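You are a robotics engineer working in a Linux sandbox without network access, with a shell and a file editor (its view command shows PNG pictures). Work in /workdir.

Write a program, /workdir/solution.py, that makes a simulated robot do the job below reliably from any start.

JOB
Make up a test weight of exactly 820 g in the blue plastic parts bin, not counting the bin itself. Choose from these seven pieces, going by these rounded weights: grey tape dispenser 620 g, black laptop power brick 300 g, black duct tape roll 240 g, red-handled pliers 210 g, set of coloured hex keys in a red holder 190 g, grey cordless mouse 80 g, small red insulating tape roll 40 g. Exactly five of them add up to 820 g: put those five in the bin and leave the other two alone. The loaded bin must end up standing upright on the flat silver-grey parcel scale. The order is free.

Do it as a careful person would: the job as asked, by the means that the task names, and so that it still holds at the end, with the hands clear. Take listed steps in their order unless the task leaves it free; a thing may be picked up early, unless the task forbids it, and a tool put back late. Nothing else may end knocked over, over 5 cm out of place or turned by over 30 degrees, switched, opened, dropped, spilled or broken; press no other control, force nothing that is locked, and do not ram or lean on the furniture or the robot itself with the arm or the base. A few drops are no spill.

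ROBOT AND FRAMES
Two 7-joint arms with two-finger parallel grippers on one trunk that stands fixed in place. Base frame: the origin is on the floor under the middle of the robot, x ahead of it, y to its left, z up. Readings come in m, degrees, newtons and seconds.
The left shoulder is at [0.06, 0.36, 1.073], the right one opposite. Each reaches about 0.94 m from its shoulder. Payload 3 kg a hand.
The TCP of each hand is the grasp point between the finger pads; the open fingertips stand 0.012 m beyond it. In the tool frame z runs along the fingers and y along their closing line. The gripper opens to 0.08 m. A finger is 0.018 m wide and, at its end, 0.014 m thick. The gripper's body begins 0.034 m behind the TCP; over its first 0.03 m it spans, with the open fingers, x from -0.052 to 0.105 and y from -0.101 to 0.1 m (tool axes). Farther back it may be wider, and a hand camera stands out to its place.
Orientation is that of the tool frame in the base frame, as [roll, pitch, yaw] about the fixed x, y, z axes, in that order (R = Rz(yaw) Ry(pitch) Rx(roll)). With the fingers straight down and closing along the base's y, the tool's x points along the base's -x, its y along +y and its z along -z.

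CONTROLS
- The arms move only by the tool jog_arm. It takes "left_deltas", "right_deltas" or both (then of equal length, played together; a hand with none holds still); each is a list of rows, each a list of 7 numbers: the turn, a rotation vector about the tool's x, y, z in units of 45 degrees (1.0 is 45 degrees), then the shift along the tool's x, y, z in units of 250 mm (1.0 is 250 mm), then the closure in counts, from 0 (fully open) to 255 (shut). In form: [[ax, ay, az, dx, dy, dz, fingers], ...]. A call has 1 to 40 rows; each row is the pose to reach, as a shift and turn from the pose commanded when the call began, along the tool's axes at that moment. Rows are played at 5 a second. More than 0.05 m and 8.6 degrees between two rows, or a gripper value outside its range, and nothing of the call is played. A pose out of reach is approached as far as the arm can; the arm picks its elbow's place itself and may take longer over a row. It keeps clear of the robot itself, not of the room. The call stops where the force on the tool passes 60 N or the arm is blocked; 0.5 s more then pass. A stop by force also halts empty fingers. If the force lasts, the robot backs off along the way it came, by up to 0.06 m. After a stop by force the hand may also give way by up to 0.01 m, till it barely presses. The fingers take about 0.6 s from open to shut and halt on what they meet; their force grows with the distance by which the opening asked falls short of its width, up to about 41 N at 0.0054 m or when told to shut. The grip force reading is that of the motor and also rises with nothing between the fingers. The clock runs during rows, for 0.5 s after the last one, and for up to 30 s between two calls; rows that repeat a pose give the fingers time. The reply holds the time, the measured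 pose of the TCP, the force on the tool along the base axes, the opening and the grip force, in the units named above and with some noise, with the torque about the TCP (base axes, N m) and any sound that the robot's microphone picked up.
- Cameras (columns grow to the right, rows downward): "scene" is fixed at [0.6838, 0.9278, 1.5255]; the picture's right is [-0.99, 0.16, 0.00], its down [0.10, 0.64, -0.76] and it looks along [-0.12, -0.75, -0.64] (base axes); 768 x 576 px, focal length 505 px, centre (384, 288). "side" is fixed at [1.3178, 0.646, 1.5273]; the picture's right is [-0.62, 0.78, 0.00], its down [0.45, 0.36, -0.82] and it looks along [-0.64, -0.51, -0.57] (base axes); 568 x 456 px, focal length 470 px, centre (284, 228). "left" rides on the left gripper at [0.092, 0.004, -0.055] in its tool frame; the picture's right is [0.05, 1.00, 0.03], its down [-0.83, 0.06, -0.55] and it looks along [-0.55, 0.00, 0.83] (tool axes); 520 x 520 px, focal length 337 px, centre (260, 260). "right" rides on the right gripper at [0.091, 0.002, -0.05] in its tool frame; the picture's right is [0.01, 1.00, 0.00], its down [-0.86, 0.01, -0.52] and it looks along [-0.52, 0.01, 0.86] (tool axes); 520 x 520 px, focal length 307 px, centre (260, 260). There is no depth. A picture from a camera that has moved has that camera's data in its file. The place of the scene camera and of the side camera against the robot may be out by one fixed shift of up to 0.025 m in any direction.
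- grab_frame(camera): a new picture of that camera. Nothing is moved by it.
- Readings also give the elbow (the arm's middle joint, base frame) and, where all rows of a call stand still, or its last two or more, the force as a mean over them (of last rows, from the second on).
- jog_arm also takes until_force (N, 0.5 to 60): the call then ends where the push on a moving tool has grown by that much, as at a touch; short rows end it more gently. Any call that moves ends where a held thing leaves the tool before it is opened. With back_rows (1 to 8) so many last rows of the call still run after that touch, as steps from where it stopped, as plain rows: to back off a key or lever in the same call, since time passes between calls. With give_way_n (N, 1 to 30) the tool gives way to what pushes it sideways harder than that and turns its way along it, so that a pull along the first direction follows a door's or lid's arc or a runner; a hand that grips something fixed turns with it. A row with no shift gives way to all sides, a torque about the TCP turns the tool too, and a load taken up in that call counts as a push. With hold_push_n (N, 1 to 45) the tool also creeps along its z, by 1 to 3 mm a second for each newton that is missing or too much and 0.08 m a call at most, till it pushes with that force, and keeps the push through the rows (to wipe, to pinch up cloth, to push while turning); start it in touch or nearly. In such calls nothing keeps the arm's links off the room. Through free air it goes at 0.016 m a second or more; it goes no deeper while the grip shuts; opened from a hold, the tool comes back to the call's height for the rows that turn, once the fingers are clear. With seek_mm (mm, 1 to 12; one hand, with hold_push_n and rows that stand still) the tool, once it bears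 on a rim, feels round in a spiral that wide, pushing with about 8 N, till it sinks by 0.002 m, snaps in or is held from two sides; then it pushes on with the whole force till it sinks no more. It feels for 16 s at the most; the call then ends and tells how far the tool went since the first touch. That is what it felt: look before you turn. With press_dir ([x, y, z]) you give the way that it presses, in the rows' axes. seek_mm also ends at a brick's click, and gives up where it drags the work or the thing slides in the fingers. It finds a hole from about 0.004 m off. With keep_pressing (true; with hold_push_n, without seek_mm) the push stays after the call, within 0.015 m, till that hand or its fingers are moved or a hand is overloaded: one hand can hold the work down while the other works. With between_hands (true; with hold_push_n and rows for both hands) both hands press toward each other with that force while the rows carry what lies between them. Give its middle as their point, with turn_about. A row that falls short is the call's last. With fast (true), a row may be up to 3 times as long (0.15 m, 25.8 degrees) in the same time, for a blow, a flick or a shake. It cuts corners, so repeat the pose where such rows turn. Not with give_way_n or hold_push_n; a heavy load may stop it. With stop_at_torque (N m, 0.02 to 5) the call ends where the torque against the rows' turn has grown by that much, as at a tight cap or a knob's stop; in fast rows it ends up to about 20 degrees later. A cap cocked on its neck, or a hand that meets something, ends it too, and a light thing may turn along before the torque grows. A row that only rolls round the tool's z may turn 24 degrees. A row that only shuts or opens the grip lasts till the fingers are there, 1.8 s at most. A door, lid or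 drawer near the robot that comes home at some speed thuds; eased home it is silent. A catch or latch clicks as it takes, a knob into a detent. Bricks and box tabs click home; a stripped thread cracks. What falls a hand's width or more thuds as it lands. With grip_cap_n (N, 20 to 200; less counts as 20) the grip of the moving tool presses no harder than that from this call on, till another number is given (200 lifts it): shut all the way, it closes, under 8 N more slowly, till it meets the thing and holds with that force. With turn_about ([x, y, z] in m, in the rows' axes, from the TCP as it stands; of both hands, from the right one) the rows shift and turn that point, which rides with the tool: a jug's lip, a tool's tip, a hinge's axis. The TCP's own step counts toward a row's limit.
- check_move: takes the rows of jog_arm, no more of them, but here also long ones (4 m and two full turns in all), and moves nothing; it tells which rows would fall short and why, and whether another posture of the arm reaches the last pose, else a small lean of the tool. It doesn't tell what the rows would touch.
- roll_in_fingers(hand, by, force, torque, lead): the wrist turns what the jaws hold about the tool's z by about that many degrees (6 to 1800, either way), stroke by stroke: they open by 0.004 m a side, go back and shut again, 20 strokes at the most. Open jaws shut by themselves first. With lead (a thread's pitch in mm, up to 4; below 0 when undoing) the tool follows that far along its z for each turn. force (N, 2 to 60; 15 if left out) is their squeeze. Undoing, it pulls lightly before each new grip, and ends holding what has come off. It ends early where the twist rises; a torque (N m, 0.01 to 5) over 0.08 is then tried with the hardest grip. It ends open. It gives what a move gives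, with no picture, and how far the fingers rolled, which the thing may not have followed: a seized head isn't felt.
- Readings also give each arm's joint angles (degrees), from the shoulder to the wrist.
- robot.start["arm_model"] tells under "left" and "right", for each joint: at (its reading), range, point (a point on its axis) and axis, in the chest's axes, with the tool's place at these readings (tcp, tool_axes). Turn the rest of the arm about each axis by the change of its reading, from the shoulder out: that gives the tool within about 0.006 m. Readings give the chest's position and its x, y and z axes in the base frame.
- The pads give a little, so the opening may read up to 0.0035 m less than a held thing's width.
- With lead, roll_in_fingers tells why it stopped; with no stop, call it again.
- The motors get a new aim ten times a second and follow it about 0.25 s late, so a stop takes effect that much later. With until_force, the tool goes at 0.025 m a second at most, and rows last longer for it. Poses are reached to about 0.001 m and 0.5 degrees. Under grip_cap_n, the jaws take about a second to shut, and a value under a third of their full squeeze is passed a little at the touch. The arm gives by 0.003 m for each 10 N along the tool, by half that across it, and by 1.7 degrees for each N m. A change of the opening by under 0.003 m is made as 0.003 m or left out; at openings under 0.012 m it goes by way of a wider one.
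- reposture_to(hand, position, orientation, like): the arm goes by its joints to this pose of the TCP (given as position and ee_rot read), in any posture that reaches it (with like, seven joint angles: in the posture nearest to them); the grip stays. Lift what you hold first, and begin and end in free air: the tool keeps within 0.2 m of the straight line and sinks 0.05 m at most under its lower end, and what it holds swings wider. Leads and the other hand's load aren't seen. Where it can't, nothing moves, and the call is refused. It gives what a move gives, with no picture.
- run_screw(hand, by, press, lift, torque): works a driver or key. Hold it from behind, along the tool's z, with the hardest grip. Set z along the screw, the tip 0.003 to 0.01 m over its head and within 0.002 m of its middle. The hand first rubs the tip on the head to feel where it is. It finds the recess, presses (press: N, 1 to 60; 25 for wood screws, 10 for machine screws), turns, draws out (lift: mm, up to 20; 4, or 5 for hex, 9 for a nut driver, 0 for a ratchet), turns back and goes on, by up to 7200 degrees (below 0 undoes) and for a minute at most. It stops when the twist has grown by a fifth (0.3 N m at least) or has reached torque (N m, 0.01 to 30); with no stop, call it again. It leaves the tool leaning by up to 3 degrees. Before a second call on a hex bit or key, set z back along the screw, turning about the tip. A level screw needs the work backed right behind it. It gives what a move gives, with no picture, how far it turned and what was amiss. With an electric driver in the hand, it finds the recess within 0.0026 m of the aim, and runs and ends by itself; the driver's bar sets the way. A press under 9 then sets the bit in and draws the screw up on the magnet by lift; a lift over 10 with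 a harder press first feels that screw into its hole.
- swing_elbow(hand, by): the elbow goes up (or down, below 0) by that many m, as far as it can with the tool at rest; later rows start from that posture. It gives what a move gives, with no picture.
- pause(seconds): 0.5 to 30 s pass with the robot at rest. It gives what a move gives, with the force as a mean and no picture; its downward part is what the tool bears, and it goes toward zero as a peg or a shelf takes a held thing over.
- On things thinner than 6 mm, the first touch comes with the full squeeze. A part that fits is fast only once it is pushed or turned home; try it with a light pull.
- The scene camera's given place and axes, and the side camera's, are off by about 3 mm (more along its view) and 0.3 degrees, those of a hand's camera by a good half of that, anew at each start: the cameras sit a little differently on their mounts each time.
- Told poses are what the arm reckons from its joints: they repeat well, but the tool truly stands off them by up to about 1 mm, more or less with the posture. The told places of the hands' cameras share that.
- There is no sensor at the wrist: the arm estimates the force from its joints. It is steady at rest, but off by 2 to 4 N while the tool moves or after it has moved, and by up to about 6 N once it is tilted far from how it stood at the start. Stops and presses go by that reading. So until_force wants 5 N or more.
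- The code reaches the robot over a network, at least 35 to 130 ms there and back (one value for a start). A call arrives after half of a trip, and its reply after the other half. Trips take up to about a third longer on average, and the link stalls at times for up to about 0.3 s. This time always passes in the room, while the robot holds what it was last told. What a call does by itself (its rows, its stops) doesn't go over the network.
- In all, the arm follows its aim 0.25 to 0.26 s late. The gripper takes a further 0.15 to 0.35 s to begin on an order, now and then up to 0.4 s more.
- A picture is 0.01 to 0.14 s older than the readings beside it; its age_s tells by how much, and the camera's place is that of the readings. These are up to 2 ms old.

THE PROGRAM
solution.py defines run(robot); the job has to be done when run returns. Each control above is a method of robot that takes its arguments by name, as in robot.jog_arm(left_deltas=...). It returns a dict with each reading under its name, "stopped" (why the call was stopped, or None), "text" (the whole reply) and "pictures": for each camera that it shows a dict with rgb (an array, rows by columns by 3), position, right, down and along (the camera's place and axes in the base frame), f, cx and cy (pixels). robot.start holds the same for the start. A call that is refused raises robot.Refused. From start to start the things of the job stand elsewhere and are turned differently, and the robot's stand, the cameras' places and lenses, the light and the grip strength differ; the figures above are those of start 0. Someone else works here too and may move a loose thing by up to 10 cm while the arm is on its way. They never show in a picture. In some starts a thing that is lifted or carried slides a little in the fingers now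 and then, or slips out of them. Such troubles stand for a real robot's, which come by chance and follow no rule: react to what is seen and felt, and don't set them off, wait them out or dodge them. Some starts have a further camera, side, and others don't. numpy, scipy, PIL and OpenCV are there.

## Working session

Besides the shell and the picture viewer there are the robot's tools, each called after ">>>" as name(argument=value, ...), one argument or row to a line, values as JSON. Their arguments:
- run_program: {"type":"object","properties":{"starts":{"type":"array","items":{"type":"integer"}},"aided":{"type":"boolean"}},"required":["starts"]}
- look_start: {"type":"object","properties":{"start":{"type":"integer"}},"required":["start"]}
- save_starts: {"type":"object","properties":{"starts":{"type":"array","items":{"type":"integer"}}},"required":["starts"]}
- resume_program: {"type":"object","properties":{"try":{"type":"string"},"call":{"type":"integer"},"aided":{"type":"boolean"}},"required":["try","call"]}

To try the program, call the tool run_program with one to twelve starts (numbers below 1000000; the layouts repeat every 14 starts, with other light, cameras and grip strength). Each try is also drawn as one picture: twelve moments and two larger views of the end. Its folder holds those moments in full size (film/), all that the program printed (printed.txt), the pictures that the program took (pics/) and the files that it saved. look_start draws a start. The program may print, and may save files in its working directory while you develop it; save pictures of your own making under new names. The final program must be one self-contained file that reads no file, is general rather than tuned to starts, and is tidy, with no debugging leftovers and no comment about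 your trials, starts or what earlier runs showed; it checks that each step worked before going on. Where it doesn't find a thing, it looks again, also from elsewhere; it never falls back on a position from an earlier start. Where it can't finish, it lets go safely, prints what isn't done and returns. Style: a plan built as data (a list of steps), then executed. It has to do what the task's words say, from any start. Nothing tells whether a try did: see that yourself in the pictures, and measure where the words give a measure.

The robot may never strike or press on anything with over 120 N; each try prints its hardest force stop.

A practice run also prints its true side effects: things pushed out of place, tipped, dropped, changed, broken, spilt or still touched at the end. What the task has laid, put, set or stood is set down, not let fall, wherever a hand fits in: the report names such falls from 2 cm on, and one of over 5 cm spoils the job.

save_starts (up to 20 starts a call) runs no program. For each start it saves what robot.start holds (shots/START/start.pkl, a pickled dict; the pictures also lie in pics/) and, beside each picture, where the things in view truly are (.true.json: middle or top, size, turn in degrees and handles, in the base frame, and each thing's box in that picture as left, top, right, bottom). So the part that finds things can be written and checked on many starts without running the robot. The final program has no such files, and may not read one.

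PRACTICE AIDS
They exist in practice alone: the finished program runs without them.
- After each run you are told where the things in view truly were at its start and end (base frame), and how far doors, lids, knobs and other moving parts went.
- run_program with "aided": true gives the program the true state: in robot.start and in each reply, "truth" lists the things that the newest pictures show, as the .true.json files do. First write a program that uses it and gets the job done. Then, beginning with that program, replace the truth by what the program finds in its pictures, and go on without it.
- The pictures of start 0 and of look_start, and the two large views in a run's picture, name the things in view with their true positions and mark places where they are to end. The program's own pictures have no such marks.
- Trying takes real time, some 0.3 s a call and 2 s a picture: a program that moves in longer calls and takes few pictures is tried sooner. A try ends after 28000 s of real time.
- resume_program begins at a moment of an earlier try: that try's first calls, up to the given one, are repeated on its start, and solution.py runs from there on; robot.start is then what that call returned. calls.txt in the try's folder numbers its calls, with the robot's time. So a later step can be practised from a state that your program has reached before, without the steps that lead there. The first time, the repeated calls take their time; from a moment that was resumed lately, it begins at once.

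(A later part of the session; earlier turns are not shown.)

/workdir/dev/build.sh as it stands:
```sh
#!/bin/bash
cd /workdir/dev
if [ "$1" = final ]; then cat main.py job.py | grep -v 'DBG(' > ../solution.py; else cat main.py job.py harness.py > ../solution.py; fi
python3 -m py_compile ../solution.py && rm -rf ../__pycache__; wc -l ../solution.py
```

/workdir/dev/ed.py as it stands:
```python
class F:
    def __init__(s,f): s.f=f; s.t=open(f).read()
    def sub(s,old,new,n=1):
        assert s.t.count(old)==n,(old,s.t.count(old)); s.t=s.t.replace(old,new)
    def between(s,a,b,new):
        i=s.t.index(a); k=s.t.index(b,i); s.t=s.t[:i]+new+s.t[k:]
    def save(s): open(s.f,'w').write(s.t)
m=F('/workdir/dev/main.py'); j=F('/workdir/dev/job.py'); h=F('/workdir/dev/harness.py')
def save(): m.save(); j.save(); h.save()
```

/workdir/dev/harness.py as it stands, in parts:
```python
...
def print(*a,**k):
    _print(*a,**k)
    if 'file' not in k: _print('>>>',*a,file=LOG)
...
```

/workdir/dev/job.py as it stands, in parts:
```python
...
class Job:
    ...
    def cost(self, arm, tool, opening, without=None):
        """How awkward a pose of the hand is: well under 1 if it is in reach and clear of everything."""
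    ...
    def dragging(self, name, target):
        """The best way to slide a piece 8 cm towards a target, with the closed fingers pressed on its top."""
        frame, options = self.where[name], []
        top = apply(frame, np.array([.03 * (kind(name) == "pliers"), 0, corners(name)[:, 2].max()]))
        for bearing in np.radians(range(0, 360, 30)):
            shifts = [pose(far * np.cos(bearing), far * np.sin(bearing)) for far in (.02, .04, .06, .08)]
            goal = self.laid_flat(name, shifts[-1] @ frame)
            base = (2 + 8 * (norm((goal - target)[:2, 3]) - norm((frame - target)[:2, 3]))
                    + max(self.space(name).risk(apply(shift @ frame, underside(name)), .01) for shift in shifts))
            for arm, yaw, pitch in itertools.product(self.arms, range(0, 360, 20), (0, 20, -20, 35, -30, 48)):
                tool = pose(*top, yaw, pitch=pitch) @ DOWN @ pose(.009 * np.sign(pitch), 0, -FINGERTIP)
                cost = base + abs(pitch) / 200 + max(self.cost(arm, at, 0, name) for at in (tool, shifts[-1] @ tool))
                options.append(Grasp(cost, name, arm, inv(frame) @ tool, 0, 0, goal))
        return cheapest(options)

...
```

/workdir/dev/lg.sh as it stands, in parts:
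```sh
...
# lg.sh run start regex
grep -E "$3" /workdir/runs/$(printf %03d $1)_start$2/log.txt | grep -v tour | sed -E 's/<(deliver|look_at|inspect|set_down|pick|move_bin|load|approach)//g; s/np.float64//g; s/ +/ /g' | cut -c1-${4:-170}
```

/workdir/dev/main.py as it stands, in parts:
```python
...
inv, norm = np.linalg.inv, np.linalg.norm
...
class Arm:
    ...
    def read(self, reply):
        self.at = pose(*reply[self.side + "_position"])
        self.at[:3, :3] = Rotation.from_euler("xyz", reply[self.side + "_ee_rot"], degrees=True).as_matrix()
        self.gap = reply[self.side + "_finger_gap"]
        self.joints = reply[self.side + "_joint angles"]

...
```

```bash
cd /workdir/dev; ./build.sh; grep -c "drag<" ../runs/0*/log.txt | grep -v ":0"; ls -d ../runs/0* | wc -l; cat ../runs/029_start163/calls.txt | grep -i -E "stop|force" | head; for f in $(grep -l "drag<" ../runs/0[12]*/log.txt | grep -v 028); do echo == $f; grep -E -A12 "## grasp.* 0 \(array" $f | grep -E "## (grasp|inspect)|>>>" | sed -E 's/np.float64//g; s/ +/ /g' | cut -c1-130; done; grep -h "## grasp" ../runs/02[3-8]*/log.txt | awk '{c=($4 ~ /^[0-9]/)?$4:$5; if (c>0.9) print}' | sed -E 's/np.float64//g; s/ +/ /g' | cut -c1-130 | sort | uniq | head -50
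```

```text
1421 ../solution.py
../runs/019_start102/log.txt:12
../runs/021_start102/log.txt:192
../runs/021_start103/log.txt:408
../runs/021_start106/log.txt:178
../runs/022_start102/log.txt:6
../runs/022_start116/log.txt:12
../runs/024_start130/log.txt:12
../runs/026_start144/log.txt:5
../runs/028_start121/log.txt:6
../runs/028_start135/log.txt:6
../runs/028_start149/log.txt:6
../runs/028_start163/log.txt:18
../runs/028_start177/log.txt:6
148
== ../runs/019_start102/log.txt
 ## grasp keys 1.512 left [-0. -0.002 0.043] [-96.429 0. -30. ] 0 (array([ 0.8 , -0.016]), 76)
 ## grasp keys 1.462 right [ 0.002 -0.004 0.043] [-56.429 -0. -20. ] 0 (array([ 0.76 , -0.085]), 76)
== ../runs/021_start102/log.txt
 ## grasp keys 1.512 left [-0. -0.002 0.043] [-96.131 -0. -30. ] 0 (array([ 0.799, -0.016]), 76)
 ## grasp mouse 1.367 right [-0.001 0.004 0.045] [-156.148 20.606 -3.523] 0 (array([ 0.685, -0.182]), -143)
 ## grasp mouse 2.461 right [-0.001 0.004 0.045] [-156.148 20.606 -3.523] 0 (array([ 0.645, -0.251]), -143)
 ## grasp mouse 1.539 right [-0.001 0.004 0.045] [-156.148 20.606 -3.523] 0 (array([ 0.685, -0.182]), -143)
 ## grasp mouse 2.462 right [-0.001 0.004 0.045] [-177.524 20.511 4.061] 0 (array([ 0.645, -0.251]), -143)
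 ## grasp mouse 1.539 right [-0.001 0.004 0.045] [161.473 17.853 11.033] 0 (array([ 0.685, -0.182]), -143)
>>> Trying to put the mouse in the bin: the mouse cannot be brought to a good place.
 ## grasp mouse 2.46 right [-0.001 0.004 0.045] [-115.979 13.76 -15.875] 0 (array([ 0.644, -0.251]), -142)
 ## grasp mouse 1.543 right [-0.001 0.004 0.045] [140.216 12.729 16.705] 0 (array([ 0.684, -0.181]), -142)
 ## grasp mouse 2.463 right [-0.001 0.004 0.045] [-96.595 7.622 -19.51 ] 0 (array([ 0.644, -0.251]), -142)
 ## grasp mouse 1.55 right [-0.001 0.004 0.045] [120.97 6.382 19.935] 0 (array([ 0.684, -0.181]), -142)
 ## grasp mouse 2.464 right [-0.001 0.004 0.045] [-157.341 20.67 -3.102] 0 (array([ 0.684, -0.261]), -142)
>>> Trying to put the mouse in the bin: the mouse cannot be brought to a good place.
 ## grasp mouse 1.568 right [-0.001 0.004 0.045] [116.751 4.842 20.347] 0 (array([ 0.685, -0.18 ]), -138)
 ## grasp mouse 2.441 right [-0.001 0.004 0.045] [-81.968 2.246 -20.776] 0 (array([ 0.645, -0.249]), -138)
 ## grasp mouse 1.592 right [-0.001 0.004 0.045] [98.032 -2.246 20.776] 0 (array([ 0.685, -0.18 ]), -138)
 ## grasp mouse 2.454 right [-0.001 0.004 0.045] [155.744 16.7 12.736] 0 (array([ 0.616, -0.22 ]), -138)
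 ## grasp mouse 1.55 right [-0.001 0.004 0.045] [135.847 11.409 17.619] 0 (array([ 0.685, -0.18 ]), -138)
>>> Trying to put the mouse in the bin: the mouse cannot be brought to a good place.
 ## grasp mouse 2.415 right [-0.001 0.004 0.045] [-64.563 -4.354 -20.453] 0 (array([ 0.648, -0.248]), -136)
 ## grasp mouse 1.655 right [-0.001 0.004 0.045] [77.795 -9.544 18.672] 0 (array([ 0.688, -0.178]), -136)
 ## grasp mouse 2.421 right [-0.001 0.004 0.045] [115.437 4.354 20.453] 0 (array([ 0.618, -0.218]), -136)
 ## grasp mouse 1.611 right [-0.001 0.004 0.045] [96.724 -2.741 20.719] 0 (array([ 0.688, -0.178]), -136)
 ## inspect mouse at [ 0.619 -0.216 0.785] -134 err [ 0.6 -0.5 2.4] -1 1.552
 ## grasp mouse 1.596 right [-0.001 0.004 0.045] [-141.791 19.185 -8.432] 0 (array([ 0.686, -0.176]), -137)
 ## grasp mouse 2.369 right [-0.001 0.004 0.045] [-141.791 19.185 -8.432] 0 (array([ 0.646, -0.245]), -137)
>>> Trying to put the mouse in the bin: the mouse cannot be brought to a good place.
 ## grasp mouse 1.714 right [-0.001 0.004 0.045] [-45.51 -10.983 -17.883] 0 (array([ 0.688, -0.175]), -136)
 ## grasp mouse 2.375 right [-0.001 0.004 0.045] [96.724 -2.741 20.719] 0 (array([ 0.688, -0.255]), -136)
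 ## grasp mouse 1.676 right [-0.001 0.004 0.045] [134.49 10.983 17.883] 0 (array([ 0.688, -0.175]), -136)
 ## grasp mouse 2.398 right [-0.001 0.004 0.045] [77.795 -9.544 18.672] 0 (array([ 0.688, -0.255]), -136)
 ## grasp mouse 1.724 right [-0.001 0.004 0.045] [-45.51 -10.983 -17.883] 0 (array([ 0.688, -0.175]), -136)
>>> Trying to put the mouse in the bin: the mouse cannot be brought to a good place.
 ## grasp mouse 2.414 right [-0.001 0.004 0.045] [-45.51 -10.983 -17.883] 0 (array([ 0.619, -0.215]), -136)
 ## grasp mouse 1.708 right [-0.001 0.004 0.045] [-25.677 -16.387 -13.141] 0 (array([ 0.688, -0.175]), -136)
 ## grasp mouse 2.423 right [-0.001 0.004 0.045] [ 58.167 -15.295 14.405] 0 (array([ 0.648, -0.244]), -136)
 ## grasp mouse 1.75 right [-0.001 0.004 0.045] [-25.677 -16.387 -13.141] 0 (array([ 0.688, -0.175]), -136)
 ## grasp mouse 2.437 right [-0.005 0.004 0.048] [-163.616 20.874 -20.875] 0 (array([ 0.648, -0.244]), -136)
>>> Trying to put the mouse in the bin: the mouse cannot be brought to a good place.
 ## grasp tape on edge 4.57 right [0. 0. 0.074] [94.01 0. 0. ] 0 (array([ 0.727, -0.264]), 26)
>>> Trying to put the insulating tape in the bin: the right arm stopped short (stopped in row 9 (right hand): the force on the too
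 ## grasp tape on edge 3.57 right [0. 0. 0.074] [93.008 0. 0. ] 0 (array([ 0.727, -0.264]), 27)
 ## inspect tape on edge at [ 0.727 -0.344 0.783] 28 err [ 0.2 0.4 -21.1] 0 1.766
 ## grasp tape on edge 3.498 right [-0. 0.004 0.076] [ 91.504 0. -20. ] 0 (array([ 0.727, -0.263]), 28)
 ## inspect tape on edge at [ 0.727 -0.344 0.783] 28 err [ 0.2 0.4 -21.1] 0 1.763
 ## grasp tape on edge 3.591 right [0. 0. 0.074] [-88.496 0. 0. ] 0 (array([ 0.727, -0.264]), 28)
 ## inspect tape on edge at [ 0.728 -0.343 0.783] 28 err [ 0.5 0.8 -21.1] 0 1.816
 ## grasp tape on edge 3.666 right [0.001 0.004 0.076] [ 71.504 0. -20. ] 0 (array([ 0.727, -0.264]), 28)
 ## inspect tape on edge at [ 0.727 -0.344 0.783] 28 err [ 0.3 0.3 -21.1] -0 1.767
 ## grasp tape on edge 3.519 right [-0. 0.004 0.076] [-88.496 -0. 20. ] 0 (array([ 0.728, -0.263]), 28)
 ## inspect tape on edge at [ 0.727 -0.344 0.783] 28 err [ 0.2 0.4 -21.1] -0 1.808
 ## grasp tape on edge 4.415 right [ 0. -0. 0.077] [92.005 -0. 35. ] 0 (array([ 0.727, -0.264]), 28)
>>> Trying to put the insulating tape in the bin: the right arm stopped short (out of reach).
 ## grasp tape on edge 3.564 right [ 0. -0. 0.077] [93.008 -0. 35. ] 0 (array([ 0.727, -0.264]), 27)
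>>> Trying to put the insulating tape in the bin: the right arm stopped short (out of reach).
 ## grasp tape on edge 3.564 right [ 0. -0. 0.077] [91.504 0. 35. ] 0 (array([ 0.727, -0.264]), 28)
>>> Trying to put the insulating tape in the bin: the right arm stopped short (out of reach).
 ## grasp tape on edge 3.565 right [ 0. -0. 0.077] [91.504 -0. 35. ] 0 (array([ 0.727, -0.264]), 28)
>>> Trying to put the insulating tape in the bin: the right arm stopped short (out of reach).
 ## grasp tape on edge 3.564 right [ 0. -0. 0.077] [93.509 -0. 35. ] 0 (array([ 0.727, -0.263]), 26)
>>> Trying to put the insulating tape in the bin: the right arm stopped short (out of reach).
 ## inspect pliers at [0.719 0.227 0.783] -162 err [0.6 1.1 0.4] 0 1.569
 ## grasp pliers 0.334 left [-0.005 0. 0.015] [180. 0. 0.] 0.062 (array([0.68 , 0.032]), 120)
== ../runs/021_start103/log.txt
 ## grasp brick 1.772 right [ 0. -0.002 0.039] [132.583 -6.117 -6.614] 0 (array([ 0.701, -0.135]), -73)
 ## grasp brick 2.201 right [ 0. -0.002 0.039] [132.583 -6.117 -6.614] 0 (array([ 0.741, -0.204]), -73)
 ## grasp brick 1.8 right [ 0. -0.002 0.039] [152.648 -8.008 -4.122] 0 (array([ 0.701, -0.135]), -73)
 ## grasp brick 2.201 right [ 0. -0.002 0.039] [112.683 -3.495 -8.299] 0 (array([ 0.741, -0.204]), -73)
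 ## grasp brick 1.8 right [ 0. -0.002 0.039] [172.85 -8.931 -1.116] 0 (array([ 0.701, -0.135]), -73)
>>> Trying to put the power brick in the bin: the power brick cannot be brought to a good place.
 ## grasp brick 2.189 right [ 0. -0.002 0.039] [92.901 -0.459 -8.988] 0 (array([ 0.741, -0.203]), -73)
 ## grasp brick 1.815 right [ 0. -0.002 0.039] [-166.907 -8.77 2.031] 0 (array([ 0.701, -0.134]), -73)
 ## grasp brick 2.192 right [ 0. -0.002 0.039] [73.135 2.631 -8.61 ] 0 (array([ 0.741, -0.203]), -73)
 ## grasp brick 1.821 right [ 0. -0.002 0.039] [-146.738 -7.544 4.922] 0 (array([ 0.701, -0.134]), -73)
 ## grasp brick 2.199 right [ 0. -0.002 0.039] [53.278 5.41 -7.203] 0 (array([ 0.741, -0.203]), -73)
>>> Trying to put the power brick in the bin: the power brick cannot be brought to a good place.
 ## grasp brick 1.888 right [ 0. -0.002 0.039] [-126.486 -5.38 7.225] 0 (array([ 0.7 , -0.13]), -73)
 ## grasp brick 2.157 right [-0. -0.002 0.039] [152.887 -8.025 -4.088] 0 (array([ 0.7 , -0.21]), -73)
 ## grasp brick 1.843 right [ 0. -0.002 0.039] [173.09 -8.936 -1.078] 0 (array([ 0.7 , -0.13]), -73)
 ## grasp brick 2.159 right [-0. -0.002 0.039] [33.5 7.524 -4.953] 0 (array([ 0.74, -0.2 ]), -73)
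 ## grasp brick 1.912 right [ 0. -0.002 0.039] [-106.63 -2.595 8.621] 0 (array([ 0.7 , -0.13]), -73)
>>> Trying to put the power brick in the bin: the power brick cannot be brought to a good place.
 ## grasp brick 2.139 right [ 0. -0.002 0.039] [-166.668 -8.761 2.067] 0 (array([ 0.702, -0.209]), -73)
 ## grasp brick 1.873 right [ 0. -0.002 0.039] [-146.5 -7.524 4.953] 0 (array([ 0.702, -0.129]), -73)
 ## grasp brick 2.159 right [ 0. -0.002 0.039] [-126.486 -5.38 7.225] 0 (array([ 0.702, -0.209]), -73)
 ## grasp brick 1.889 right [ 0. -0.002 0.039] [152.887 -8.025 -4.088] 0 (array([ 0.742, -0.14 ]), -73)
 ## grasp brick 2.065 right [ 0. -0.002 0.039] [132.82 -6.144 -6.589] 0 (array([ 0.672, -0.18 ]), -73)
>>> Trying to put the power brick in the bin: the power brick cannot be brought to a good place.
 ## grasp brick 2.024 right [ 0. -0.002 0.039] [150.025 -7.812 -4.483] 0 (array([ 0.745, -0.134]), -70)
 ## grasp brick 1.976 right [ 0. -0.002 0.039] [110.101 -3.116 -8.448] 0 (array([ 0.676, -0.174]), -70)
 ## grasp brick 2.024 right [ 0. -0.002 0.039] [170.213 -8.871 -1.524] 0 (array([ 0.745, -0.134]), -70)
 ## grasp brick 1.977 right [ 0. -0.002 0.039] [90.327 -0.052 -9. ] 0 (array([ 0.676, -0.174]), -70)
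 ## grasp brick 2.026 right [ 0. -0.002 0.039] [-169.543 -8.853 1.627] 0 (array([ 0.745, -0.134]), -70)
>>> Trying to put the power brick in the bin: the power brick cannot be brought to a good place.
 ## grasp brick 1.973 right [ 0. -0.002 0.039] [68.208 3.365 -8.352] 0 (array([ 0.675, -0.173]), -68)
 ## grasp brick 2.038 right [ 0. -0.002 0.039] [-151.743 -7.942 4.247] 0 (array([ 0.745, -0.133]), -68)
 ## grasp brick 1.979 right [ 0. -0.002 0.039] [48.315 6.013 -6.709] 0 (array([ 0.675, -0.173]), -68)
 ## grasp brick 2.05 right [ 0. -0.002 0.039] [-131.685 -6.013 6.709] 0 (array([ 0.745, -0.133]), -68)
 ## grasp brick 1.993 right [ 0. -0.002 0.039] [28.257 7.942 -4.247] 0 (array([ 0.675, -0.173]), -68)
>>> Trying to put the power brick in the bin: the power brick cannot be brought to a good place.
 ## grasp mouse 1.613 left [0.001 0.006 0.045] [-168.478 26.444 -10.582] 0 (array([0.639, 0.049]), 111)
 ## grasp mouse 2.388 left [0.001 0.006 0.045] [-168.478 26.444 -10.582] 0 (array([0.639, 0.129]), 111)
 ## grasp mouse 1.612 left [0.001 0.006 0.045] [169.066 28.34 -0.144] 0 (array([0.639, 0.049]), 111)
 ## grasp mouse 2.388 left [0.001 0.006 0.045] [-147.334 21.237 -19.219] 0 (array([0.639, 0.129]), 111)
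 ## grasp mouse 1.612 left [0.001 0.006 0.045] [146.589 26.541 10.321] 0 (array([0.639, 0.049]), 111)
>>> Trying to put the mouse in the bin: the mouse cannot be brought to a good place.
 ## grasp mouse 1.913 left [0.001 0.006 0.045] [169.066 28.34 -0.144] 0 (array([0.709, 0.012]), 111)
 ## grasp mouse 2.087 left [0.001 0.006 0.045] [146.589 26.541 10.321] 0 (array([0.639, 0.052]), 111)
 ## grasp mouse 1.914 left [0.001 0.006 0.045] [125.401 21.412 19.023] 0 (array([0.709, 0.012]), 111)
 ## grasp mouse 2.088 left [0.001 0.006 0.045] [-127.926 13.618 -25.096] 0 (array([0.639, 0.052]), 111)
 ## grasp mouse 1.918 left [0.001 0.006 0.045] [105.949 13.843 24.978] 0 (array([0.709, 0.012]), 111)
 ## inspect mouse at [0.64 0.052 0.774] 111 err [-3.7 0.7 2.2] -177 1.492
 ## grasp mouse 1.924 left [0.001 0.006 0.045] [-108.833 4.078 -28.07 ] 0 (array([0.708, 0.011]), 110)
>>> Trying to put the mouse in the bin: the mouse cannot be brought to a good place.
 ## grasp mouse 2.174 right [0.001 0.006 0.045] [-30.944 -26.92 -9.211] 0 (array([0.634, 0.054]), 109)
 ## grasp mouse 1.826 right [0.001 0.006 0.045] [-52.317 -22.125 -18.176] 0 (array([0.703, 0.014]), 109)
 ## grasp mouse 2.174 right [0.001 0.006 0.045] [ -8.394 -28.311 1.349] 0 (array([0.634, 0.054]), 109)
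 ## grasp mouse 1.826 right [0.001 0.006 0.045] [-71.955 -14.778 -24.46 ] 0 (array([0.703, 0.014]), 109)
 ## grasp mouse 2.175 right [0.001 0.006 0.045] [ 13.969 -26.013 11.664] 0 (array([0.634, 0.054]), 109)
>>> Trying to put the mouse in the bin: the mouse cannot be brought to a good place.
 ## grasp mouse 1.802 right [0.001 0.006 0.045] [-89.198 -6.419 -27.663] 0 (array([0.702, 0.015]), 108)
 ## grasp mouse 2.204 right [0.001 0.006 0.045] [ 36.038 -20.1 20.41 ] 0 (array([0.633, 0.055]), 108)
 ## grasp mouse 1.811 right [0.001 0.006 0.045] [ 55.181 -12.176 25.79 ] 0 (array([0.702, 0.015]), 108)
 ## grasp mouse 2.213 left [0.001 0.006 0.045] [90.802 6.419 27.663] 0 (array([0.633, 0.055]), 108)
 ## grasp mouse 1.825 right [0.001 0.006 0.045] [73.143 -3.023 28.192] 0 (array([0.702, 0.015]), 108)
>>> Trying to put the mouse in the bin: the mouse cannot be brought to a good place.
 ## grasp mouse 2.264 left [0.001 0.006 0.045] [174.144 28.235 -2.551] 0 (array([0.629, 0.057]), 106)
 ## grasp mouse 1.736 left [0.001 0.006 0.045] [-163.604 25.54 -12.719] 0 (array([0.698, 0.017]), 106)
 ## grasp mouse 2.27 left [0.001 0.006 0.045] [-105.87 2.495 -28.24 ] 0 (array([0.629, 0.057]), 106)
 ## grasp mouse 1.836 right [0.005 0.005 0.047] [-28.46 -27.256 -28.08 ] 0 (array([0.698, 0.017]), 106)
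 ## grasp mouse 2.364 left [-0.003 0.007 0.047] [174.144 28.235 -22.551] 0 (array([0.629, 0.057]), 106)
>>> Trying to put the mouse in the bin: the mouse cannot be brought to a good place.
 ## grasp mouse 1.445 left [0.001 0.006 0.045] [-140.639 18.899 -21.52 ] 0 (array([0.697, 0.02 ]), 104)
 ## grasp mouse 2.383 left [0.001 0.006 0.045] [-161.197 25.028 -13.748] 0 (array([0.737, 0.089]), 104)
 ## grasp mouse 1.658 left [0.001 0.006 0.045] [-140.639 18.899 -21.52 ] 0 (array([0.697, 0.02 ]), 104)
 ## grasp mouse 2.384 left [0.001 0.006 0.045] [132.315 23.454 16.381] 0 (array([0.737, 0.089]), 104)
 ## grasp mouse 1.664 left [0.001 0.006 0.045] [112.293 16.59 23.311] 0 (array([0.697, 0.02 ]), 104)
>>> Trying to put the mouse in the bin: the mouse cannot be brought to a good place.
 ## grasp pliers 1.497 left [0.03 0. 0.026] [-150.355 0. 0. ] 0 (array([0.737, 0.168]), 90)
 ## grasp pliers 1.89 left [0.03 0. 0.026] [-70.355 0. 0. ] 0 (array([0.777, 0.098]), 90)
 ## grasp pliers open 4.716 left [ 0.032 -0.004 0.029] [-58.047 0. -20. ] 0 (array([0.763, 0.195]), 58)
 ## grasp pliers 1.871 left [0.03 0. 0.026] [-151.953 0. 0. ] 0 (array([0.691, 0.181]), 72)
 ## grasp pliers ajar 2.16 left [0.03 0. 0.026] [-146.804 0. 0. ] 0 (array([0.623, 0.183]), 87)
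>>> Trying to put the pliers in the bin: the pliers cannot be brought to a good place.
 ## grasp pliers ajar 1.643 left [0.03 0. 0.026] [-156.037 0. 0. ] 0 (array([0.59 , 0.115]), 96)
 ## grasp pliers ajar 1.493 left [0.03 0. 0.026] [-156.037 0. 0. ] 0 (array([0.59 , 0.035]), 96)
 ## grasp pliers ajar 1.931 left [0.03 0. 0.026] [-156.037 0. 0. ] 0 (array([ 0.55 , -0.035]), 96)
 ## inspect pliers ajar at [ 0.562 -0.012 0.772] 104 err [-15.5 -1.9 5.2] -9 1.007
== ../runs/021_start106/log.txt
 ## grasp mouse 1.464 right [-0.001 0.003 0.049] [-111.228 8.114 -43.507] 0 (array([ 0.722, -0.088]), 153)
 ## grasp mouse 1.381 right [0. 0.005 0.045] [-92.949 -0.139 -24.792] 0 (array([ 0.682, -0.158]), 153)
 ## grasp mouse 2.028 right [0. 0.005 0.045] [-113.421 9.05 -23.18 ] 0 (array([ 0.684, -0.234]), 175)
 ## grasp mouse 2.05 right [0. 0.005 0.045] [-116.674 10.405 -22.63 ] 0 (array([ 0.687, -0.149]), -161)
 ## grasp mouse 1.951 right [0. 0.005 0.045] [-156.606 22.434 -10.839] 0 (array([ 0.687, -0.229]), -161)
>>> Trying to put the mouse in the bin: the mouse cannot be brought to a good place.
 ## grasp mouse 2.085 right [0. 0.005 0.045] [-157.498 22.589 -10.497] 0 (array([ 0.687, -0.147]), -160)
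 ## grasp mouse 1.916 right [0. 0.005 0.045] [-99.019 2.658 -24.659] 0 (array([ 0.687, -0.227]), -160)
 ## grasp mouse 2.086 right [0. 0.005 0.045] [-179.231 24.739 -1.684] 0 (array([ 0.687, -0.147]), -160)
 ## grasp mouse 1.918 right [0. 0.005 0.045] [-80.817 -5.679 -24.173] 0 (array([ 0.687, -0.227]), -160)
 ## grasp mouse 2.089 right [0. 0.005 0.045] [158.842 23.727 7.409] 0 (array([ 0.687, -0.147]), -160)
>>> Trying to put the mouse in the bin: the mouse cannot be brought to a good place.
 ## grasp mouse 2.083 right [0.001 0.006 0.044] [169.617 31.228 2.204] 0 (array([ 0.687, -0.237]), -170)
 ## grasp mouse 1.93 right [0.001 0.006 0.044] [-54.266 -22.087 -22.758] 0 (array([ 0.687, -0.157]), -170)
 ## inspect mouse at [ 0.679 -0.188 0.775] 177 err [-3.2 -3.7 5.4] -179 1.593
 ## grasp mouse 2.552 right [0.001 0.006 0.044] [-115.831 11.578 -29.282] 0 (array([ 0.679, -0.267]), 179)
 ## grasp mouse 1.511 right [0.001 0.006 0.044] [-156.39 27.827 -14.937] 0 (array([ 0.682, -0.183]), -160)
 ## grasp mouse 2.489 right [0.001 0.006 0.044] [-116.942 12.185 -29.053] 0 (array([ 0.682, -0.263]), -160)
>>> Trying to put the mouse in the bin: the mouse cannot be brought to a good place.
 ## grasp mouse 1.561 right [0.001 0.006 0.044] [-119.455 13.531 -28.494] 0 (array([ 0.683, -0.18 ]), -157)
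 ## grasp mouse 2.44 right [0.001 0.006 0.044] [177.644 31.243 -1.963] 0 (array([ 0.683, -0.26 ]), -157)
 ## grasp mouse 1.561 right [0.001 0.006 0.044] [177.644 31.243 -1.963] 0 (array([ 0.683, -0.18 ]), -157)
 ## grasp mouse 2.528 right [0.001 0.006 0.044] [-165.723 29.674 -10.44 ] 0 (array([ 0.618, -0.23 ]), -152)
 ## grasp mouse 1.473 right [0.001 0.006 0.044] [-106.742 6.384 -30.705] 0 (array([ 0.687, -0.19 ]), -152)
>>> Trying to put the mouse in the bin: the mouse cannot be brought to a good place.
 ## grasp mouse 2.58 right [0.001 0.006 0.044] [-91.276 -2.95 -31.173] 0 (array([ 0.614, -0.23 ]), -150)
 ## grasp mouse 1.426 right [0.001 0.006 0.044] [145.993 28.256 14.054] 0 (array([ 0.684, -0.19 ]), -150)
 ## grasp mouse 2.581 right [0.001 0.006 0.044] [-108.438 7.38 -30.502] 0 (array([ 0.604, -0.19 ]), -150)
 ## grasp mouse 1.423 right [0.001 0.006 0.044] [145.993 28.256 14.054] 0 (array([ 0.684, -0.19 ]), -150)
 ## grasp mouse 2.585 right [0.001 0.006 0.044] [145.993 28.256 14.054] 0 (array([ 0.644, -0.259]), -150)
>>> Trying to put the mouse in the bin: the mouse cannot be brought to a good place.
 ## grasp mouse 1.464 right [0.001 0.006 0.044] [124.5 21.601 23.217] 0 (array([ 0.684, -0.188]), -149)
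 ## grasp mouse 2.553 right [0.001 0.006 0.044] [-74.3 -12.743 -28.83 ] 0 (array([ 0.615, -0.228]), -149)
 ## grasp mouse 1.465 right [0.001 0.006 0.044] [124.5 21.601 23.217] 0 (array([ 0.684, -0.188]), -149)
 ## grasp mouse 2.565 right [0.001 0.006 0.044] [-55.5 -21.601 -23.217] 0 (array([ 0.615, -0.228]), -149)
 ## grasp mouse 1.478 right [0.001 0.006 0.044] [105.7 12.743 28.83 ] 0 (array([ 0.684, -0.188]), -149)
>>> Trying to put the mouse in the bin: the mouse cannot be brought to a good place.
== ../runs/022_start102/log.txt
 ## grasp keys 1.512 left [-0. -0.002 0.043] [-96.131 0. -30. ] 0 (array([ 0.8 , -0.015]), 76)
== ../runs/022_start116/log.txt
 ## grasp keys 1.513 left [-0. -0.002 0.043] [-95.833 0. -30. ] 0 (array([ 0.8 , -0.016]), 76)
 ## grasp keys 1.479 right [ 0.001 -0.004 0.043] [-75.833 0. -20. ] 0 (array([ 0.76 , -0.085]), 76)
== ../runs/024_start130/log.txt
 ## grasp keys 1.512 left [-0. -0.002 0.043] [-96.131 0. -30. ] 0 (array([ 0.798, -0.017]), 76)
 ## grasp keys 1.462 right [ 0.002 -0.004 0.043] [-55.536 -0. -20. ] 0 (array([ 0.76 , -0.085]), 76)
== ../runs/026_start144/log.txt
 ## grasp keys 1.512 left [-0. -0.002 0.043] [-95.833 0. -30. ] 0 (array([ 0.8 , -0.02]), 76)
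 ## grasp keys 0.903 left [-0.03 0. 0.018] [168. 0. 38.] 0.057 (array([ 0.648, -0.128]), 30)
 ## grasp keys 0.936 left [0.015 0. 0.015] [-24. 0. 0.] 0.063 (array([ 0.616, -0.096]), -90)
 ## grasp keys 1.082 left [-0.03 0. 0.018] [156. 0. 28.] 0.063 (array([ 0.68 , -0.096]), 60)
 ## grasp keys 1.188 left [-0.03 0. 0.018] [-156. 0. -28.] 0.063 (array([ 0.68 , -0.128]), 60)
 ## grasp keys 1.261 left [-0.015 0. 0.018] [-168. 0. -28.] 0.057 (array([0.68 , 0.032]), 120)
 ## grasp keys 1.315 left [-0.015 0. 0.018] [-168. 0. -28.] 0.057 (array([0.68 , 0.032]), 120)
 ## grasp keys 1.462 right [ 0.002 -0.004 0.043] [-55.536 -0. -20. ] 0 (array([ 0.76 , -0.085]), 76)
 ## grasp keys 1.512 left [-0. -0.002 0.043] [-95.833 0. -30. ] 0 (array([ 0.8 , -0.02]), 76)
 ## grasp keys 1.512 left [-0. -0.002 0.043] [-96.131 0. -30. ] 0 (array([ 0.798, -0.017]), 76)
 ## grasp mouse 0.999 left [0. 0. 0.018] [-156. 0. -28.] 0.078 (array([ 0.68 , -0.128]), 60)
 ## grasp mouse 1.167 left [0. 0. 0.018] [24. 0. 38.] 0.078 (array([ 0.68 , -0.128]), 180)
 ## grasp pliers 1.027 left [0.045 0. 0.018] [-0. 0. 38.] 0.039 (array([ 0.68, -0.16]), 150)
 ## grasp pliers 1.149 left [0.045 0. 0.017] [156. 0. -22.] 0.049 (array([ 0.68 , -0.096]), 90)
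 ## grasp pliers 1.212 left [-0.005 0. 0.018] [156. 0. -28.] 0.074 (array([ 0.68 , -0.064]), 90)
 ## grasp pliers 1.215 left [-0.005 0. 0.018] [-24. 0. 38.] 0.074 (array([0.68 , 0.032]), -60)
 ## grasp pliers 1.26 left [-0.005 0. 0.018] [156. 0. -28.] 0.074 (array([ 0.68 , -0.064]), 90)
 ## grasp pliers 1.398 left [ 0.03 -0. 0.026] [113.374 0. 0. ] 0 (array([0.742, 0.269]), -113)
 ## grasp pliers 1.398 left [0.03 0. 0.026] [113.551 0. 0. ] 0 (array([0.742, 0.268]), -114)
 ## grasp pliers 1.437 left [ 0.03 -0. 0.026] [113.729 0. 0. ] 0 (array([0.744, 0.268]), -114)
 ## grasp pliers 1.437 left [0.03 0. 0.026] [115.682 0. 0. ] 0 (array([0.743, 0.266]), -116)
 ## grasp pliers 1.438 left [0.03 0. 0.026] [113.551 0. 0. ] 0 (array([0.741, 0.268]), -114)
 ## grasp pliers 1.443 left [ 0.03 -0. 0.026] [133.018 0. 0. ] 0 (array([0.741, 0.265]), -113)
 ## grasp pliers 1.498 left [0.03 0.004 0.029] [ 92.486 0. -20. ] 0 (array([0.741, 0.265]), -112)
 ## grasp pliers 1.528 left [ 0.03 -0. 0.026] [153.018 0. 0. ] 0 (array([0.741, 0.266]), -113)
 ## grasp pliers 193.087 left [0.045 0. 0.018] [-24. 0. 48.] 0.049 (array([ 0.52 , -0.064]), -90)
```

```bash
cd /workdir/dev; python3 - <<'E'
from ed import *
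j.sub('''        for bearing in np.radians(range(0, 360, 30)):
''','''        tried = sum(norm(tool[:3, 3] - top) < .03 for tool in self.failures)
        for bearing in np.radians(range(0, 360, 30)):
''')
j.sub('''base = (2 + 8 * (norm''','''base = (2 + tried / 4 + 8 * (norm''')
j.sub('''                cost = base + abs(pitch) / 200 + max(self.cost(arm, at, 0, name) for at in (tool, shifts[-1] @ tool))
''','''                cost = base + abs(abs(pitch) - 20) / 200 + max(self.cost(arm, at, 0, name) for at in (tool, shifts[-1] @ tool))
''')
save()
E
./build.sh
```

```text
1422 ../solution.py
```

>>> run_program(
  starts=[163,191,135,158,172,154,155],
  aided=true,
)

```text
start 163: the program ran to its end; ended at 674 s after 290 calls; force stops 0; side effects: none; picture: runs/030_start163/film.png
truly, at the start (base frame, m): laptop power brick middle [0.73, 0.466, 0.785], turned 12.0 degrees; parts bin middle [0.7, -0.162, 0.834], turned -169.0 degrees; hex key set middle [0.819, 0.099, 0.786], turned 162.0 degrees; pliers middle [0.776, 0.34, 0.779], turned -113.0 degrees; cordless mouse middle [0.655, 0.148, 0.79], turned 133.0 degrees; insulating tape middle [0.606, 0.018, 0.781], turned 66.0 degrees; parcel scale middle [0.732, -0.445, 0.781], turned 102.0 degrees; parcel scale tare button middle [0.805, -0.374, 0.791], slid to -0.0 (shut 0.0, open 0.002)
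truly, at the end (base frame, m): laptop power brick middle [0.724, -0.456, 0.807], turned -160.0 degrees; parts bin middle [0.72, -0.447, 0.852], turned -160.0 degrees; hex key set middle [0.694, -0.393, 0.808], turned -161.0 degrees; pliers middle [0.727, -0.483, 0.856], turned -72.0 degrees; cordless mouse middle [0.723, -0.458, 0.839], turned -66.0 degrees; insulating tape middle [0.675, -0.4, 0.831], turned 6.0 degrees; parcel scale middle [0.732, -0.445, 0.781], turned 102.0 degrees; mug middle [0.637, 0.62, 0.819], turned 102.0 degrees
truly, parts that move: parcel scale tare button slides from 0 (shut) to 2 (open) mm: -0 at the start, -0 to -0 on the way, -0 at the end; sixteen amp breaker lever turns from -35 (shut) to 35 (open) degrees: -35 at the start, -35 to -35 on the way, -35 at the end
The bin stands on the scale with the five pieces in it.

start 191: the program ran to its end; ended at 671 s after 293 calls; force stops 0; side effects: none; picture: runs/030_start191/film.png
truly, at the start (base frame, m): laptop power brick middle [0.73, 0.466, 0.785], turned 12.0 degrees; parts bin middle [0.7, -0.162, 0.834], turned -169.0 degrees; hex key set middle [0.819, 0.099, 0.786], turned 162.0 degrees; pliers middle [0.776, 0.34, 0.779], turned -113.0 degrees; cordless mouse middle [0.655, 0.148, 0.79], turned 133.0 degrees; insulating tape middle [0.606, 0.018, 0.781], turned 66.0 degrees; parcel scale middle [0.732, -0.445, 0.781], turned 102.0 degrees; parcel scale tare button middle [0.805, -0.374, 0.791], slid to -0.0 (shut 0.0, open 0.002)
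truly, at the end (base frame, m): laptop power brick middle [0.723, -0.453, 0.807], turned -161.0 degrees; parts bin middle [0.721, -0.447, 0.852], turned -161.0 degrees; hex key set middle [0.695, -0.393, 0.808], turned -162.0 degrees; pliers middle [0.731, -0.479, 0.841], turned -76.0 degrees; cordless mouse middle [0.712, -0.439, 0.839], turned -68.0 degrees; insulating tape middle [0.67, -0.391, 0.831], turned 2.0 degrees; parcel scale middle [0.732, -0.445, 0.781], turned 102.0 degrees; mug middle [0.637, 0.62, 0.819], turned 102.0 degrees
truly, parts that move: parcel scale tare button slides from 0 (shut) to 2 (open) mm: -0 at the start, -0 to -0 on the way, -0 at the end; sixteen amp breaker lever turns from -35 (shut) to 35 (open) degrees: -35 at the start, -35 to -35 on the way, -35 at the end
The bin stands on the scale with the five pieces in it.

start 135: the program ran to its end; ended at 651 s after 285 calls; force stops 0; side effects: none; picture: runs/030_start135/film.png
truly, at the start (base frame, m): laptop power brick middle [0.73, 0.466, 0.785], turned 12.0 degrees; parts bin middle [0.7, -0.162, 0.834], turned -169.0 degrees; hex key set middle [0.819, 0.099, 0.786], turned 162.0 degrees; pliers middle [0.775, 0.34, 0.779], turned -113.0 degrees; cordless mouse middle [0.655, 0.148, 0.79], turned 133.0 degrees; insulating tape middle [0.606, 0.018, 0.781], turned 66.0 degrees; parcel scale middle [0.733, -0.445, 0.781], turned 102.0 degrees; parcel scale tare button middle [0.805, -0.374, 0.791], slid to -0.0 (shut 0.0, open 0.002)
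truly, at the end (base frame, m): laptop power brick middle [0.722, -0.454, 0.807], turned -167.0 degrees; parts bin middle [0.721, -0.446, 0.852], turned -169.0 degrees; hex key set middle [0.702, -0.389, 0.808], turned 12.0 degrees; pliers middle [0.721, -0.485, 0.848], turned -81.0 degrees; cordless mouse middle [0.719, -0.451, 0.839], turned -77.0 degrees; insulating tape middle [0.678, -0.393, 0.831], turned -4.0 degrees; parcel scale middle [0.733, -0.445, 0.781], turned 102.0 degrees; mug middle [0.636, 0.62, 0.819], turned 102.0 degrees
truly, parts that move: parcel scale tare button slides from 0 (shut) to 2 (open) mm: -0 at the start, -0 to -0 on the way, -0 at the end; sixteen amp breaker lever turns from -35 (shut) to 35 (open) degrees: -35 at the start, -35 to -35 on the way, -35 at the end
The bin stands on the scale with the five pieces in it.

start 158: the program ran to its end; ended at 694 s after 321 calls; force stops 0; side effects: none; picture: runs/030_start158/film.png
truly, at the start (base frame, m): laptop power brick middle [0.721, 0.437, 0.797], turned -120.0 degrees; parts bin middle [0.708, -0.223, 0.846], turned 2.0 degrees; hex key set middle [0.839, 0.051, 0.797], turned -104.0 degrees; pliers middle [0.716, 0.234, 0.791], turned -162.0 degrees; cordless mouse middle [0.708, 0.15, 0.801], turned -80.0 degrees; insulating tape middle [0.656, 0.029, 0.793], turned 19.0 degrees; parcel scale middle [0.737, -0.49, 0.792], turned -56.0 degrees
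truly, at the end (base frame, m): laptop power brick middle [0.74, -0.468, 0.819], turned -146.0 degrees; parts bin middle [0.743, -0.474, 0.864], turned 34.0 degrees; hex key set middle [0.771, -0.53, 0.819], turned -145.0 degrees; pliers middle [0.729, -0.441, 0.853], turned 125.0 degrees; cordless mouse middle [0.748, -0.482, 0.85], turned 111.0 degrees; insulating tape middle [0.75, -0.544, 0.843], turned -26.0 degrees; parcel scale middle [0.737, -0.49, 0.792], turned -56.0 degrees; light bulb box middle [0.617, 0.675, 0.842], turned 19.0 degrees
truly, parts that move: sixteen amp breaker lever turns from -35 (shut) to 35 (open) degrees: -35 at the start, -35 to -35 on the way, -35 at the end; parcel scale tare button slides from 0 (shut) to 2 (open) mm: -0 at the start, -0 to -0 on the way, -0 at the end
The bin stands on the scale with the five pieces in it.

start 172: the program ran to its end; ended at 1203 s after 582 calls; force stops 0; side effects: none; picture: runs/030_start172/film.png
truly, at the start (base frame, m): laptop power brick middle [0.721, 0.437, 0.797], turned -120.0 degrees; parts bin middle [0.708, -0.223, 0.846], turned 2.0 degrees; hex key set middle [0.839, 0.051, 0.797], turned -104.0 degrees; pliers middle [0.716, 0.234, 0.791], turned -162.0 degrees; cordless mouse middle [0.708, 0.15, 0.801], turned -80.0 degrees; insulating tape middle [0.656, 0.029, 0.793], turned 19.0 degrees; parcel scale middle [0.737, -0.49, 0.792], turned -56.0 degrees
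truly, at the end (base frame, m): laptop power brick middle [0.742, -0.474, 0.819], turned -139.0 degrees; parts bin middle [0.747, -0.482, 0.864], turned 42.0 degrees; hex key set middle [0.781, -0.533, 0.819], turned -138.0 degrees; pliers middle [0.725, -0.45, 0.86], turned 132.0 degrees; cordless mouse middle [0.741, -0.481, 0.85], turned 130.0 degrees; insulating tape middle [0.762, -0.553, 0.843], turned -6.0 degrees; parcel scale middle [0.737, -0.49, 0.792], turned -56.0 degrees; light bulb box middle [0.617, 0.675, 0.842], turned 19.0 degrees
truly, parts that move: sixteen amp breaker lever turns from -35 (shut) to 35 (open) degrees: -35 at the start, -35 to -35 on the way, -35 at the end; parcel scale tare button slides from 0 (shut) to 2 (open) mm: -0 at the start, -0 to -0 on the way, -0 at the end
Trying to put the power brick in the bin: it slipped out of the fingers.
Trying to put the mouse in the bin: it slipped out of the fingers.
Trying to put the mouse in the bin: it slipped out of the fingers.
Trying to put the insulating tape in the bin: it slipped out of the fingers.
Trying to put the pliers in the bin: it slipped out of the fingers.
The bin stands on the scale with the five pieces in it.

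start 154: the program ran to its end; ended at 677 s after 303 calls; force stops 0; side effects: none; picture: runs/030_start154/film.png
truly, at the start (base frame, m): laptop power brick middle [0.651, 0.528, 0.797], turned 94.0 degrees; parts bin middle [0.704, -0.151, 0.846], turned 113.0 degrees; hex key set middle [0.692, 0.223, 0.798], turned 176.0 degrees; pliers middle [0.731, 0.37, 0.791], turned 67.0 degrees; cordless mouse middle [0.82, 0.118, 0.802], turned 42.0 degrees; insulating tape middle [0.681, 0.091, 0.793], turned -102.0 degrees; parcel scale middle [0.827, -0.428, 0.793], turned -172.0 degrees; lid middle [0.968, -0.161, 0.994], turned 15.0 degrees; parcel scale tare button middle [0.761, -0.35, 0.803], slid to -0.0 (shut 0.0, open 0.002)
truly, at the end (base frame, m): laptop power brick middle [0.801, -0.459, 0.819], turned 121.0 degrees; parts bin middle [0.806, -0.454, 0.864], turned 122.0 degrees; hex key set middle [0.86, -0.427, 0.82], turned 123.0 degrees; pliers middle [0.771, -0.465, 0.861], turned -148.0 degrees; cordless mouse middle [0.801, -0.461, 0.851], turned 29.0 degrees; insulating tape middle [0.875, -0.448, 0.843], turned -130.0 degrees; parcel scale middle [0.827, -0.428, 0.793], turned -172.0 degrees
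truly, parts that move: parcel scale tare button slides from 0 (shut) to 2 (open) mm: -0 at the start, -0 to -0 on the way, -0 at the end; sixteen amp breaker lever turns from -35 (shut) to 35 (open) degrees: -35 at the start, -35 to -35 on the way, -35 at the end
The bin stands on the scale with the five pieces in it.

start 155: the program ran to its end; ended at 690 s after 318 calls; force stops 0; side effects: none; picture: runs/030_start155/film.png
truly, at the start (base frame, m): laptop power brick middle [0.769, 0.183, 0.8], turned -157.0 degrees; parts bin middle [0.673, -0.136, 0.849], turned 104.0 degrees; hex key set middle [0.648, 0.246, 0.8], turned 29.0 degrees; pliers middle [0.662, 0.326, 0.794], turned 8.0 degrees; cordless mouse middle [0.686, 0.59, 0.804], turned -20.0 degrees; insulating tape middle [0.624, 0.095, 0.796], turned 70.0 degrees; parcel scale middle [0.775, -0.369, 0.795], turned -136.0 degrees; lid middle [0.541, 0.439, 0.996], turned -81.0 degrees; water bottle middle [0.541, 0.439, 0.893], turned -81.0 degrees; sixteen amp breaker lever middle [0.757, 0.464, 0.87], turned to -35.0 degrees (shut -35.0, open 35.0); parcel scale tare button middle [0.676, -0.346, 0.805], slid to -0.0 (shut 0.0, open 0.002)
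truly, at the end (base frame, m): laptop power brick middle [0.777, -0.383, 0.822], turned 133.0 degrees; parts bin middle [0.783, -0.376, 0.867], turned 134.0 degrees; hex key set middle [0.831, -0.337, 0.822], turned -46.0 degrees; pliers middle [0.752, -0.393, 0.866], turned -134.0 degrees; cordless mouse middle [0.777, -0.385, 0.854], turned 42.0 degrees; insulating tape middle [0.848, -0.354, 0.846], turned 108.0 degrees; parcel scale middle [0.775, -0.369, 0.795], turned -136.0 degrees; lid middle [0.541, 0.439, 0.996], turned -81.0 degrees; water bottle middle [0.541, 0.439, 0.893], turned -81.0 degrees; sixteen amp breaker lever middle [0.757, 0.464, 0.87], turned to -35.0 degrees (shut -35.0, open 35.0); parcel scale tare button middle [0.676, -0.346, 0.805], slid to -0.0 (shut 0.0, open 0.002)
truly, parts that move: sixteen amp breaker lever turns from -35 (shut) to 35 (open) degrees: -35 at the start, -35 to -35 on the way, -35 at the end; parcel scale tare button slides from 0 (shut) to 2 (open) mm: -0 at the start, -0 to -0 on the way, -0 at the end
The bin stands on the scale with the five pieces in it.
```

```bash
cd /workdir/dev; cp main.py main_v6.py; cp job.py job_v6.py; for s in 163 191 135 158 172; do grep -E "## (grasp|inspect) (pliers|keys)" ../runs/030_start$s/log.txt | grep -A1 -E " 0 \(array" | sed -E 's/np.float64//g; s/ +/ /g' | cut -c1-120; done; ./build.sh final; cd ..; grep -n -i -E "DBG|truth|pickle|open\(|\bstart [0-9]|trial run|earlier run|TODO" solution.py; python3 -m pyflakes solution.py 2>&1 | head; awk 'length>125' solution.py | wc -l; awk '{if(length>m)m=length}END{print m}' solution.py; python3 - <<'E'
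import ast,collections
t=ast.parse(open('/workdir/solution.py').read())
used=collections.Counter()
for n in ast.walk(t):
    if isinstance(n,ast.Name) and isinstance(n.ctx,ast.Load): used[n.id]+=1
    if isinstance(n,ast.Attribute) and isinstance(n.ctx,ast.Load): used[n.attr]+=1
for n in ast.walk(t):
    if isinstance(n,(ast.FunctionDef,ast.ClassDef)) and not used[n.name]: print('unused def',n.name)
    if isinstance(n,ast.Attribute) and isinstance(n.ctx,ast.Store) and not used[n.attr]: print('unused attr',n.attr)
    if isinstance(n,ast.FunctionDef):
        L={x.id for x in ast.walk(n) if isinstance(x,ast.Name) and isinstance(x.ctx,ast.Load)}
        for x in ast.walk(n):
            if isinstance(x,ast.Name) and isinstance(x.ctx,ast.Store) and x.id not in L and x.id!='_': print('unused local',n.name,x.id)
        for a in n.args.args:
            if a.arg not in L and a.arg!='self': print('unused arg',n.name,a.arg)
for n in t.body:
    if isinstance(n,ast.Assign):
        for x in ast.walk(n):
            if isinstance(x,ast.Name) and isinstance(x.ctx,ast.Store) and not used[x.id]: print('unused global',x.id)
E
grep -n -E "#" solution.py | cut -c1-170
```

```text
 ## grasp pliers 1.398 left [0.028 0.004 0.029] [113.551 0. -20. ] 0 (array([0.741, 0.268]), -114)
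 ## inspect pliers at [0.745 0.279 0.771] -115 err [-1.5 -0.2 0.4] 0 1.562
 ## grasp pliers 1.396 left [0.03 0.004 0.029] [ 93.374 0. -20. ] 0 (array([0.742, 0.267]), -113)
 ## inspect pliers at [0.745 0.267 0.772] -114 err [-1.4 -0.9 0.7] -0 1.548
 ## grasp pliers 1.396 left [0.03 0.004 0.029] [ 93.196 0. -20. ] 0 (array([0.743, 0.269]), -113)
 ## inspect pliers at [0.748 0.271 0.772] -114 err [-0.3 -1.1 0.8] 0 1.59
 ## grasp keys 1.418 left [-0. -0.002 0.043] [-95.833 0. -30. ] 0 (array([ 0.801, -0.018]), 76)
 ## inspect keys at [ 0.801 -0.021 0.783] 77 err [ 1.8 -3.2 0.1] -179 1.832
 ## grasp keys 1.362 right [ 0.002 -0.004 0.043] [-55.833 0. -20. ] 0 (array([ 0.761, -0.087]), 76)
 ## inspect keys at [ 0.761 -0.084 0.783] 76 err [ 1.6 -0.3 0.1] -180 1.99
 ## grasp keys 1.412 left [-0. -0.002 0.043] [-96.131 0. -30. ] 0 (array([ 0.799, -0.017]), 76)
 ## inspect keys at [ 0.797 -0.017 0.783] 76 err [-1.3 0.1 -0.3] -180 1.93
 ## grasp keys 1.374 right [ 0.001 -0.004 0.043] [-76.131 0. -20. ] 0 (array([ 0.759, -0.086]), 76)
 ## inspect keys at [ 0.763 -0.083 0.783] 77 err [ 0.6 1. -0.3] -179 2.119
1353 ../solution.py
python3.13: No module named pyflakes
5
129
unused def run
unused def __init__
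unused def __init__
unused def __init__
unused def __init__
27:# ---------------------------------------------------------------- geometry
39:DOWN = np.diag([-1.0, 1.0, -1.0, 1.0])  # the tool with its fingers down and its camera towards -x
107:# ------------------------------------------------------------------ things
108:# A thing's frame lies in the middle of its underside.  The pieces are longest along x, the
109:# pliers' jaws point to +x, the bin's low front to +y and the scale's display to -y.
126:# What the cameras see of each thing: convex parts with their colours, painted in this order.
148:# How well a shape must stand out in a close view to be believed.
151:PLATE = .018                          # height of the scale
152:BUTTON = np.array([.0544, -.086, 0])  # its tare button, which has to stay untouched
153:JAW_TIP = pose(.0875)                 # the pliers are tilted about this point
160:# patch: its main colour, and how many square cm of it show from above; turns: the yaws at which it looks
161:# the same; pinches: (x, yaw, width) of the ways to pick it up; holds, width: the grips with which the hand fits
162:# into the bin; slot: where the piece is let go there; tilts: how far it is tilted up there, and on the way.
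163:# The mouse goes on the brick and the tape on the keys.  The pliers, too long to go in flat, lean on the mouse.
235:# ------------------------------------------------------------------ seeing
238:ZONE = np.dstack(np.mgrid[.36:1.08:CELL, -.8:.88:CELL])  # the part of the room that is mapped
239:LIKELY_HEIGHT = .78                                      # middle of the range in which a bench top is sought
240:TALLEST = .22                                            # height allowed for tall things, whose top may be clear
576:# ------------------------------------------------------------------ moving
580:    REACH = .703    # from the shoulder to the end of the forearm
581:    TWIST = 148     # degrees that the hand may turn either way
582:    CROSSING = .16  # how far the hand may go over to the other arm's side
584:    TOUCH = 9       # newtons that count as a touch
715:# ----------------------------------------------------------------- working
717:# Poses from which each hand surveys the table, as (x, y, z, yaw, roll, pitch).
724:LENS = np.array([.089, 0, -.052])  # the hand camera, and the ray on which the fingers hide least, in the tool frame
726:FINGERTIP = .0122                  # how far the fingers reach beyond the TCP
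727:INSIDE = np.dstack([*np.mgrid[-.066:.067:.002, -.108:.109:.002], np.full((67, 109), .04)])  # a 2 mm grid in the bin
729:# grip: the tool's pose in the thing's frame; opening: 0 if the thing is to be dragged, not lifted;
730:# goal: where it is to be left, if not in the bin.
775:        self.loader = None  # the arm beside the scale
776:        self.side = 1       # over which long wall of the bin its camera hangs
778:        self.ends = None    # of the table along y; there may be walls beyond them
781:        self.contents = None  # how the inside of the bin looked with these pieces in it
782:        self.left_at_bin = {}  # things that left the hand in or close to the bin
783:        self.bin_checked = False  # from close by, since the last survey
784:        self.failures = []  # poses of the hand from which nothing came
785:        self.letdowns = {name: [] for name in TITLES}  # places where a thing was looked or reached for in vain
788:        self.tilt = 0       # of what is held
790:    # -- keeping track
829:    # -- getting about
851:            if carrying and self.held != "bin":  # a piece may leave a tight place by edging away from it
868:    # -- looking
978:    # -- picking up and setting down
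1095:    # -- choosing grasps
1215:    # -- checking the bin
1242:    # -- the steps of the plan
1315:# vital: the steps that follow make no sense without this one.
1324:PATIENCE = 12  # a slip uses up one of these, other trouble two
```

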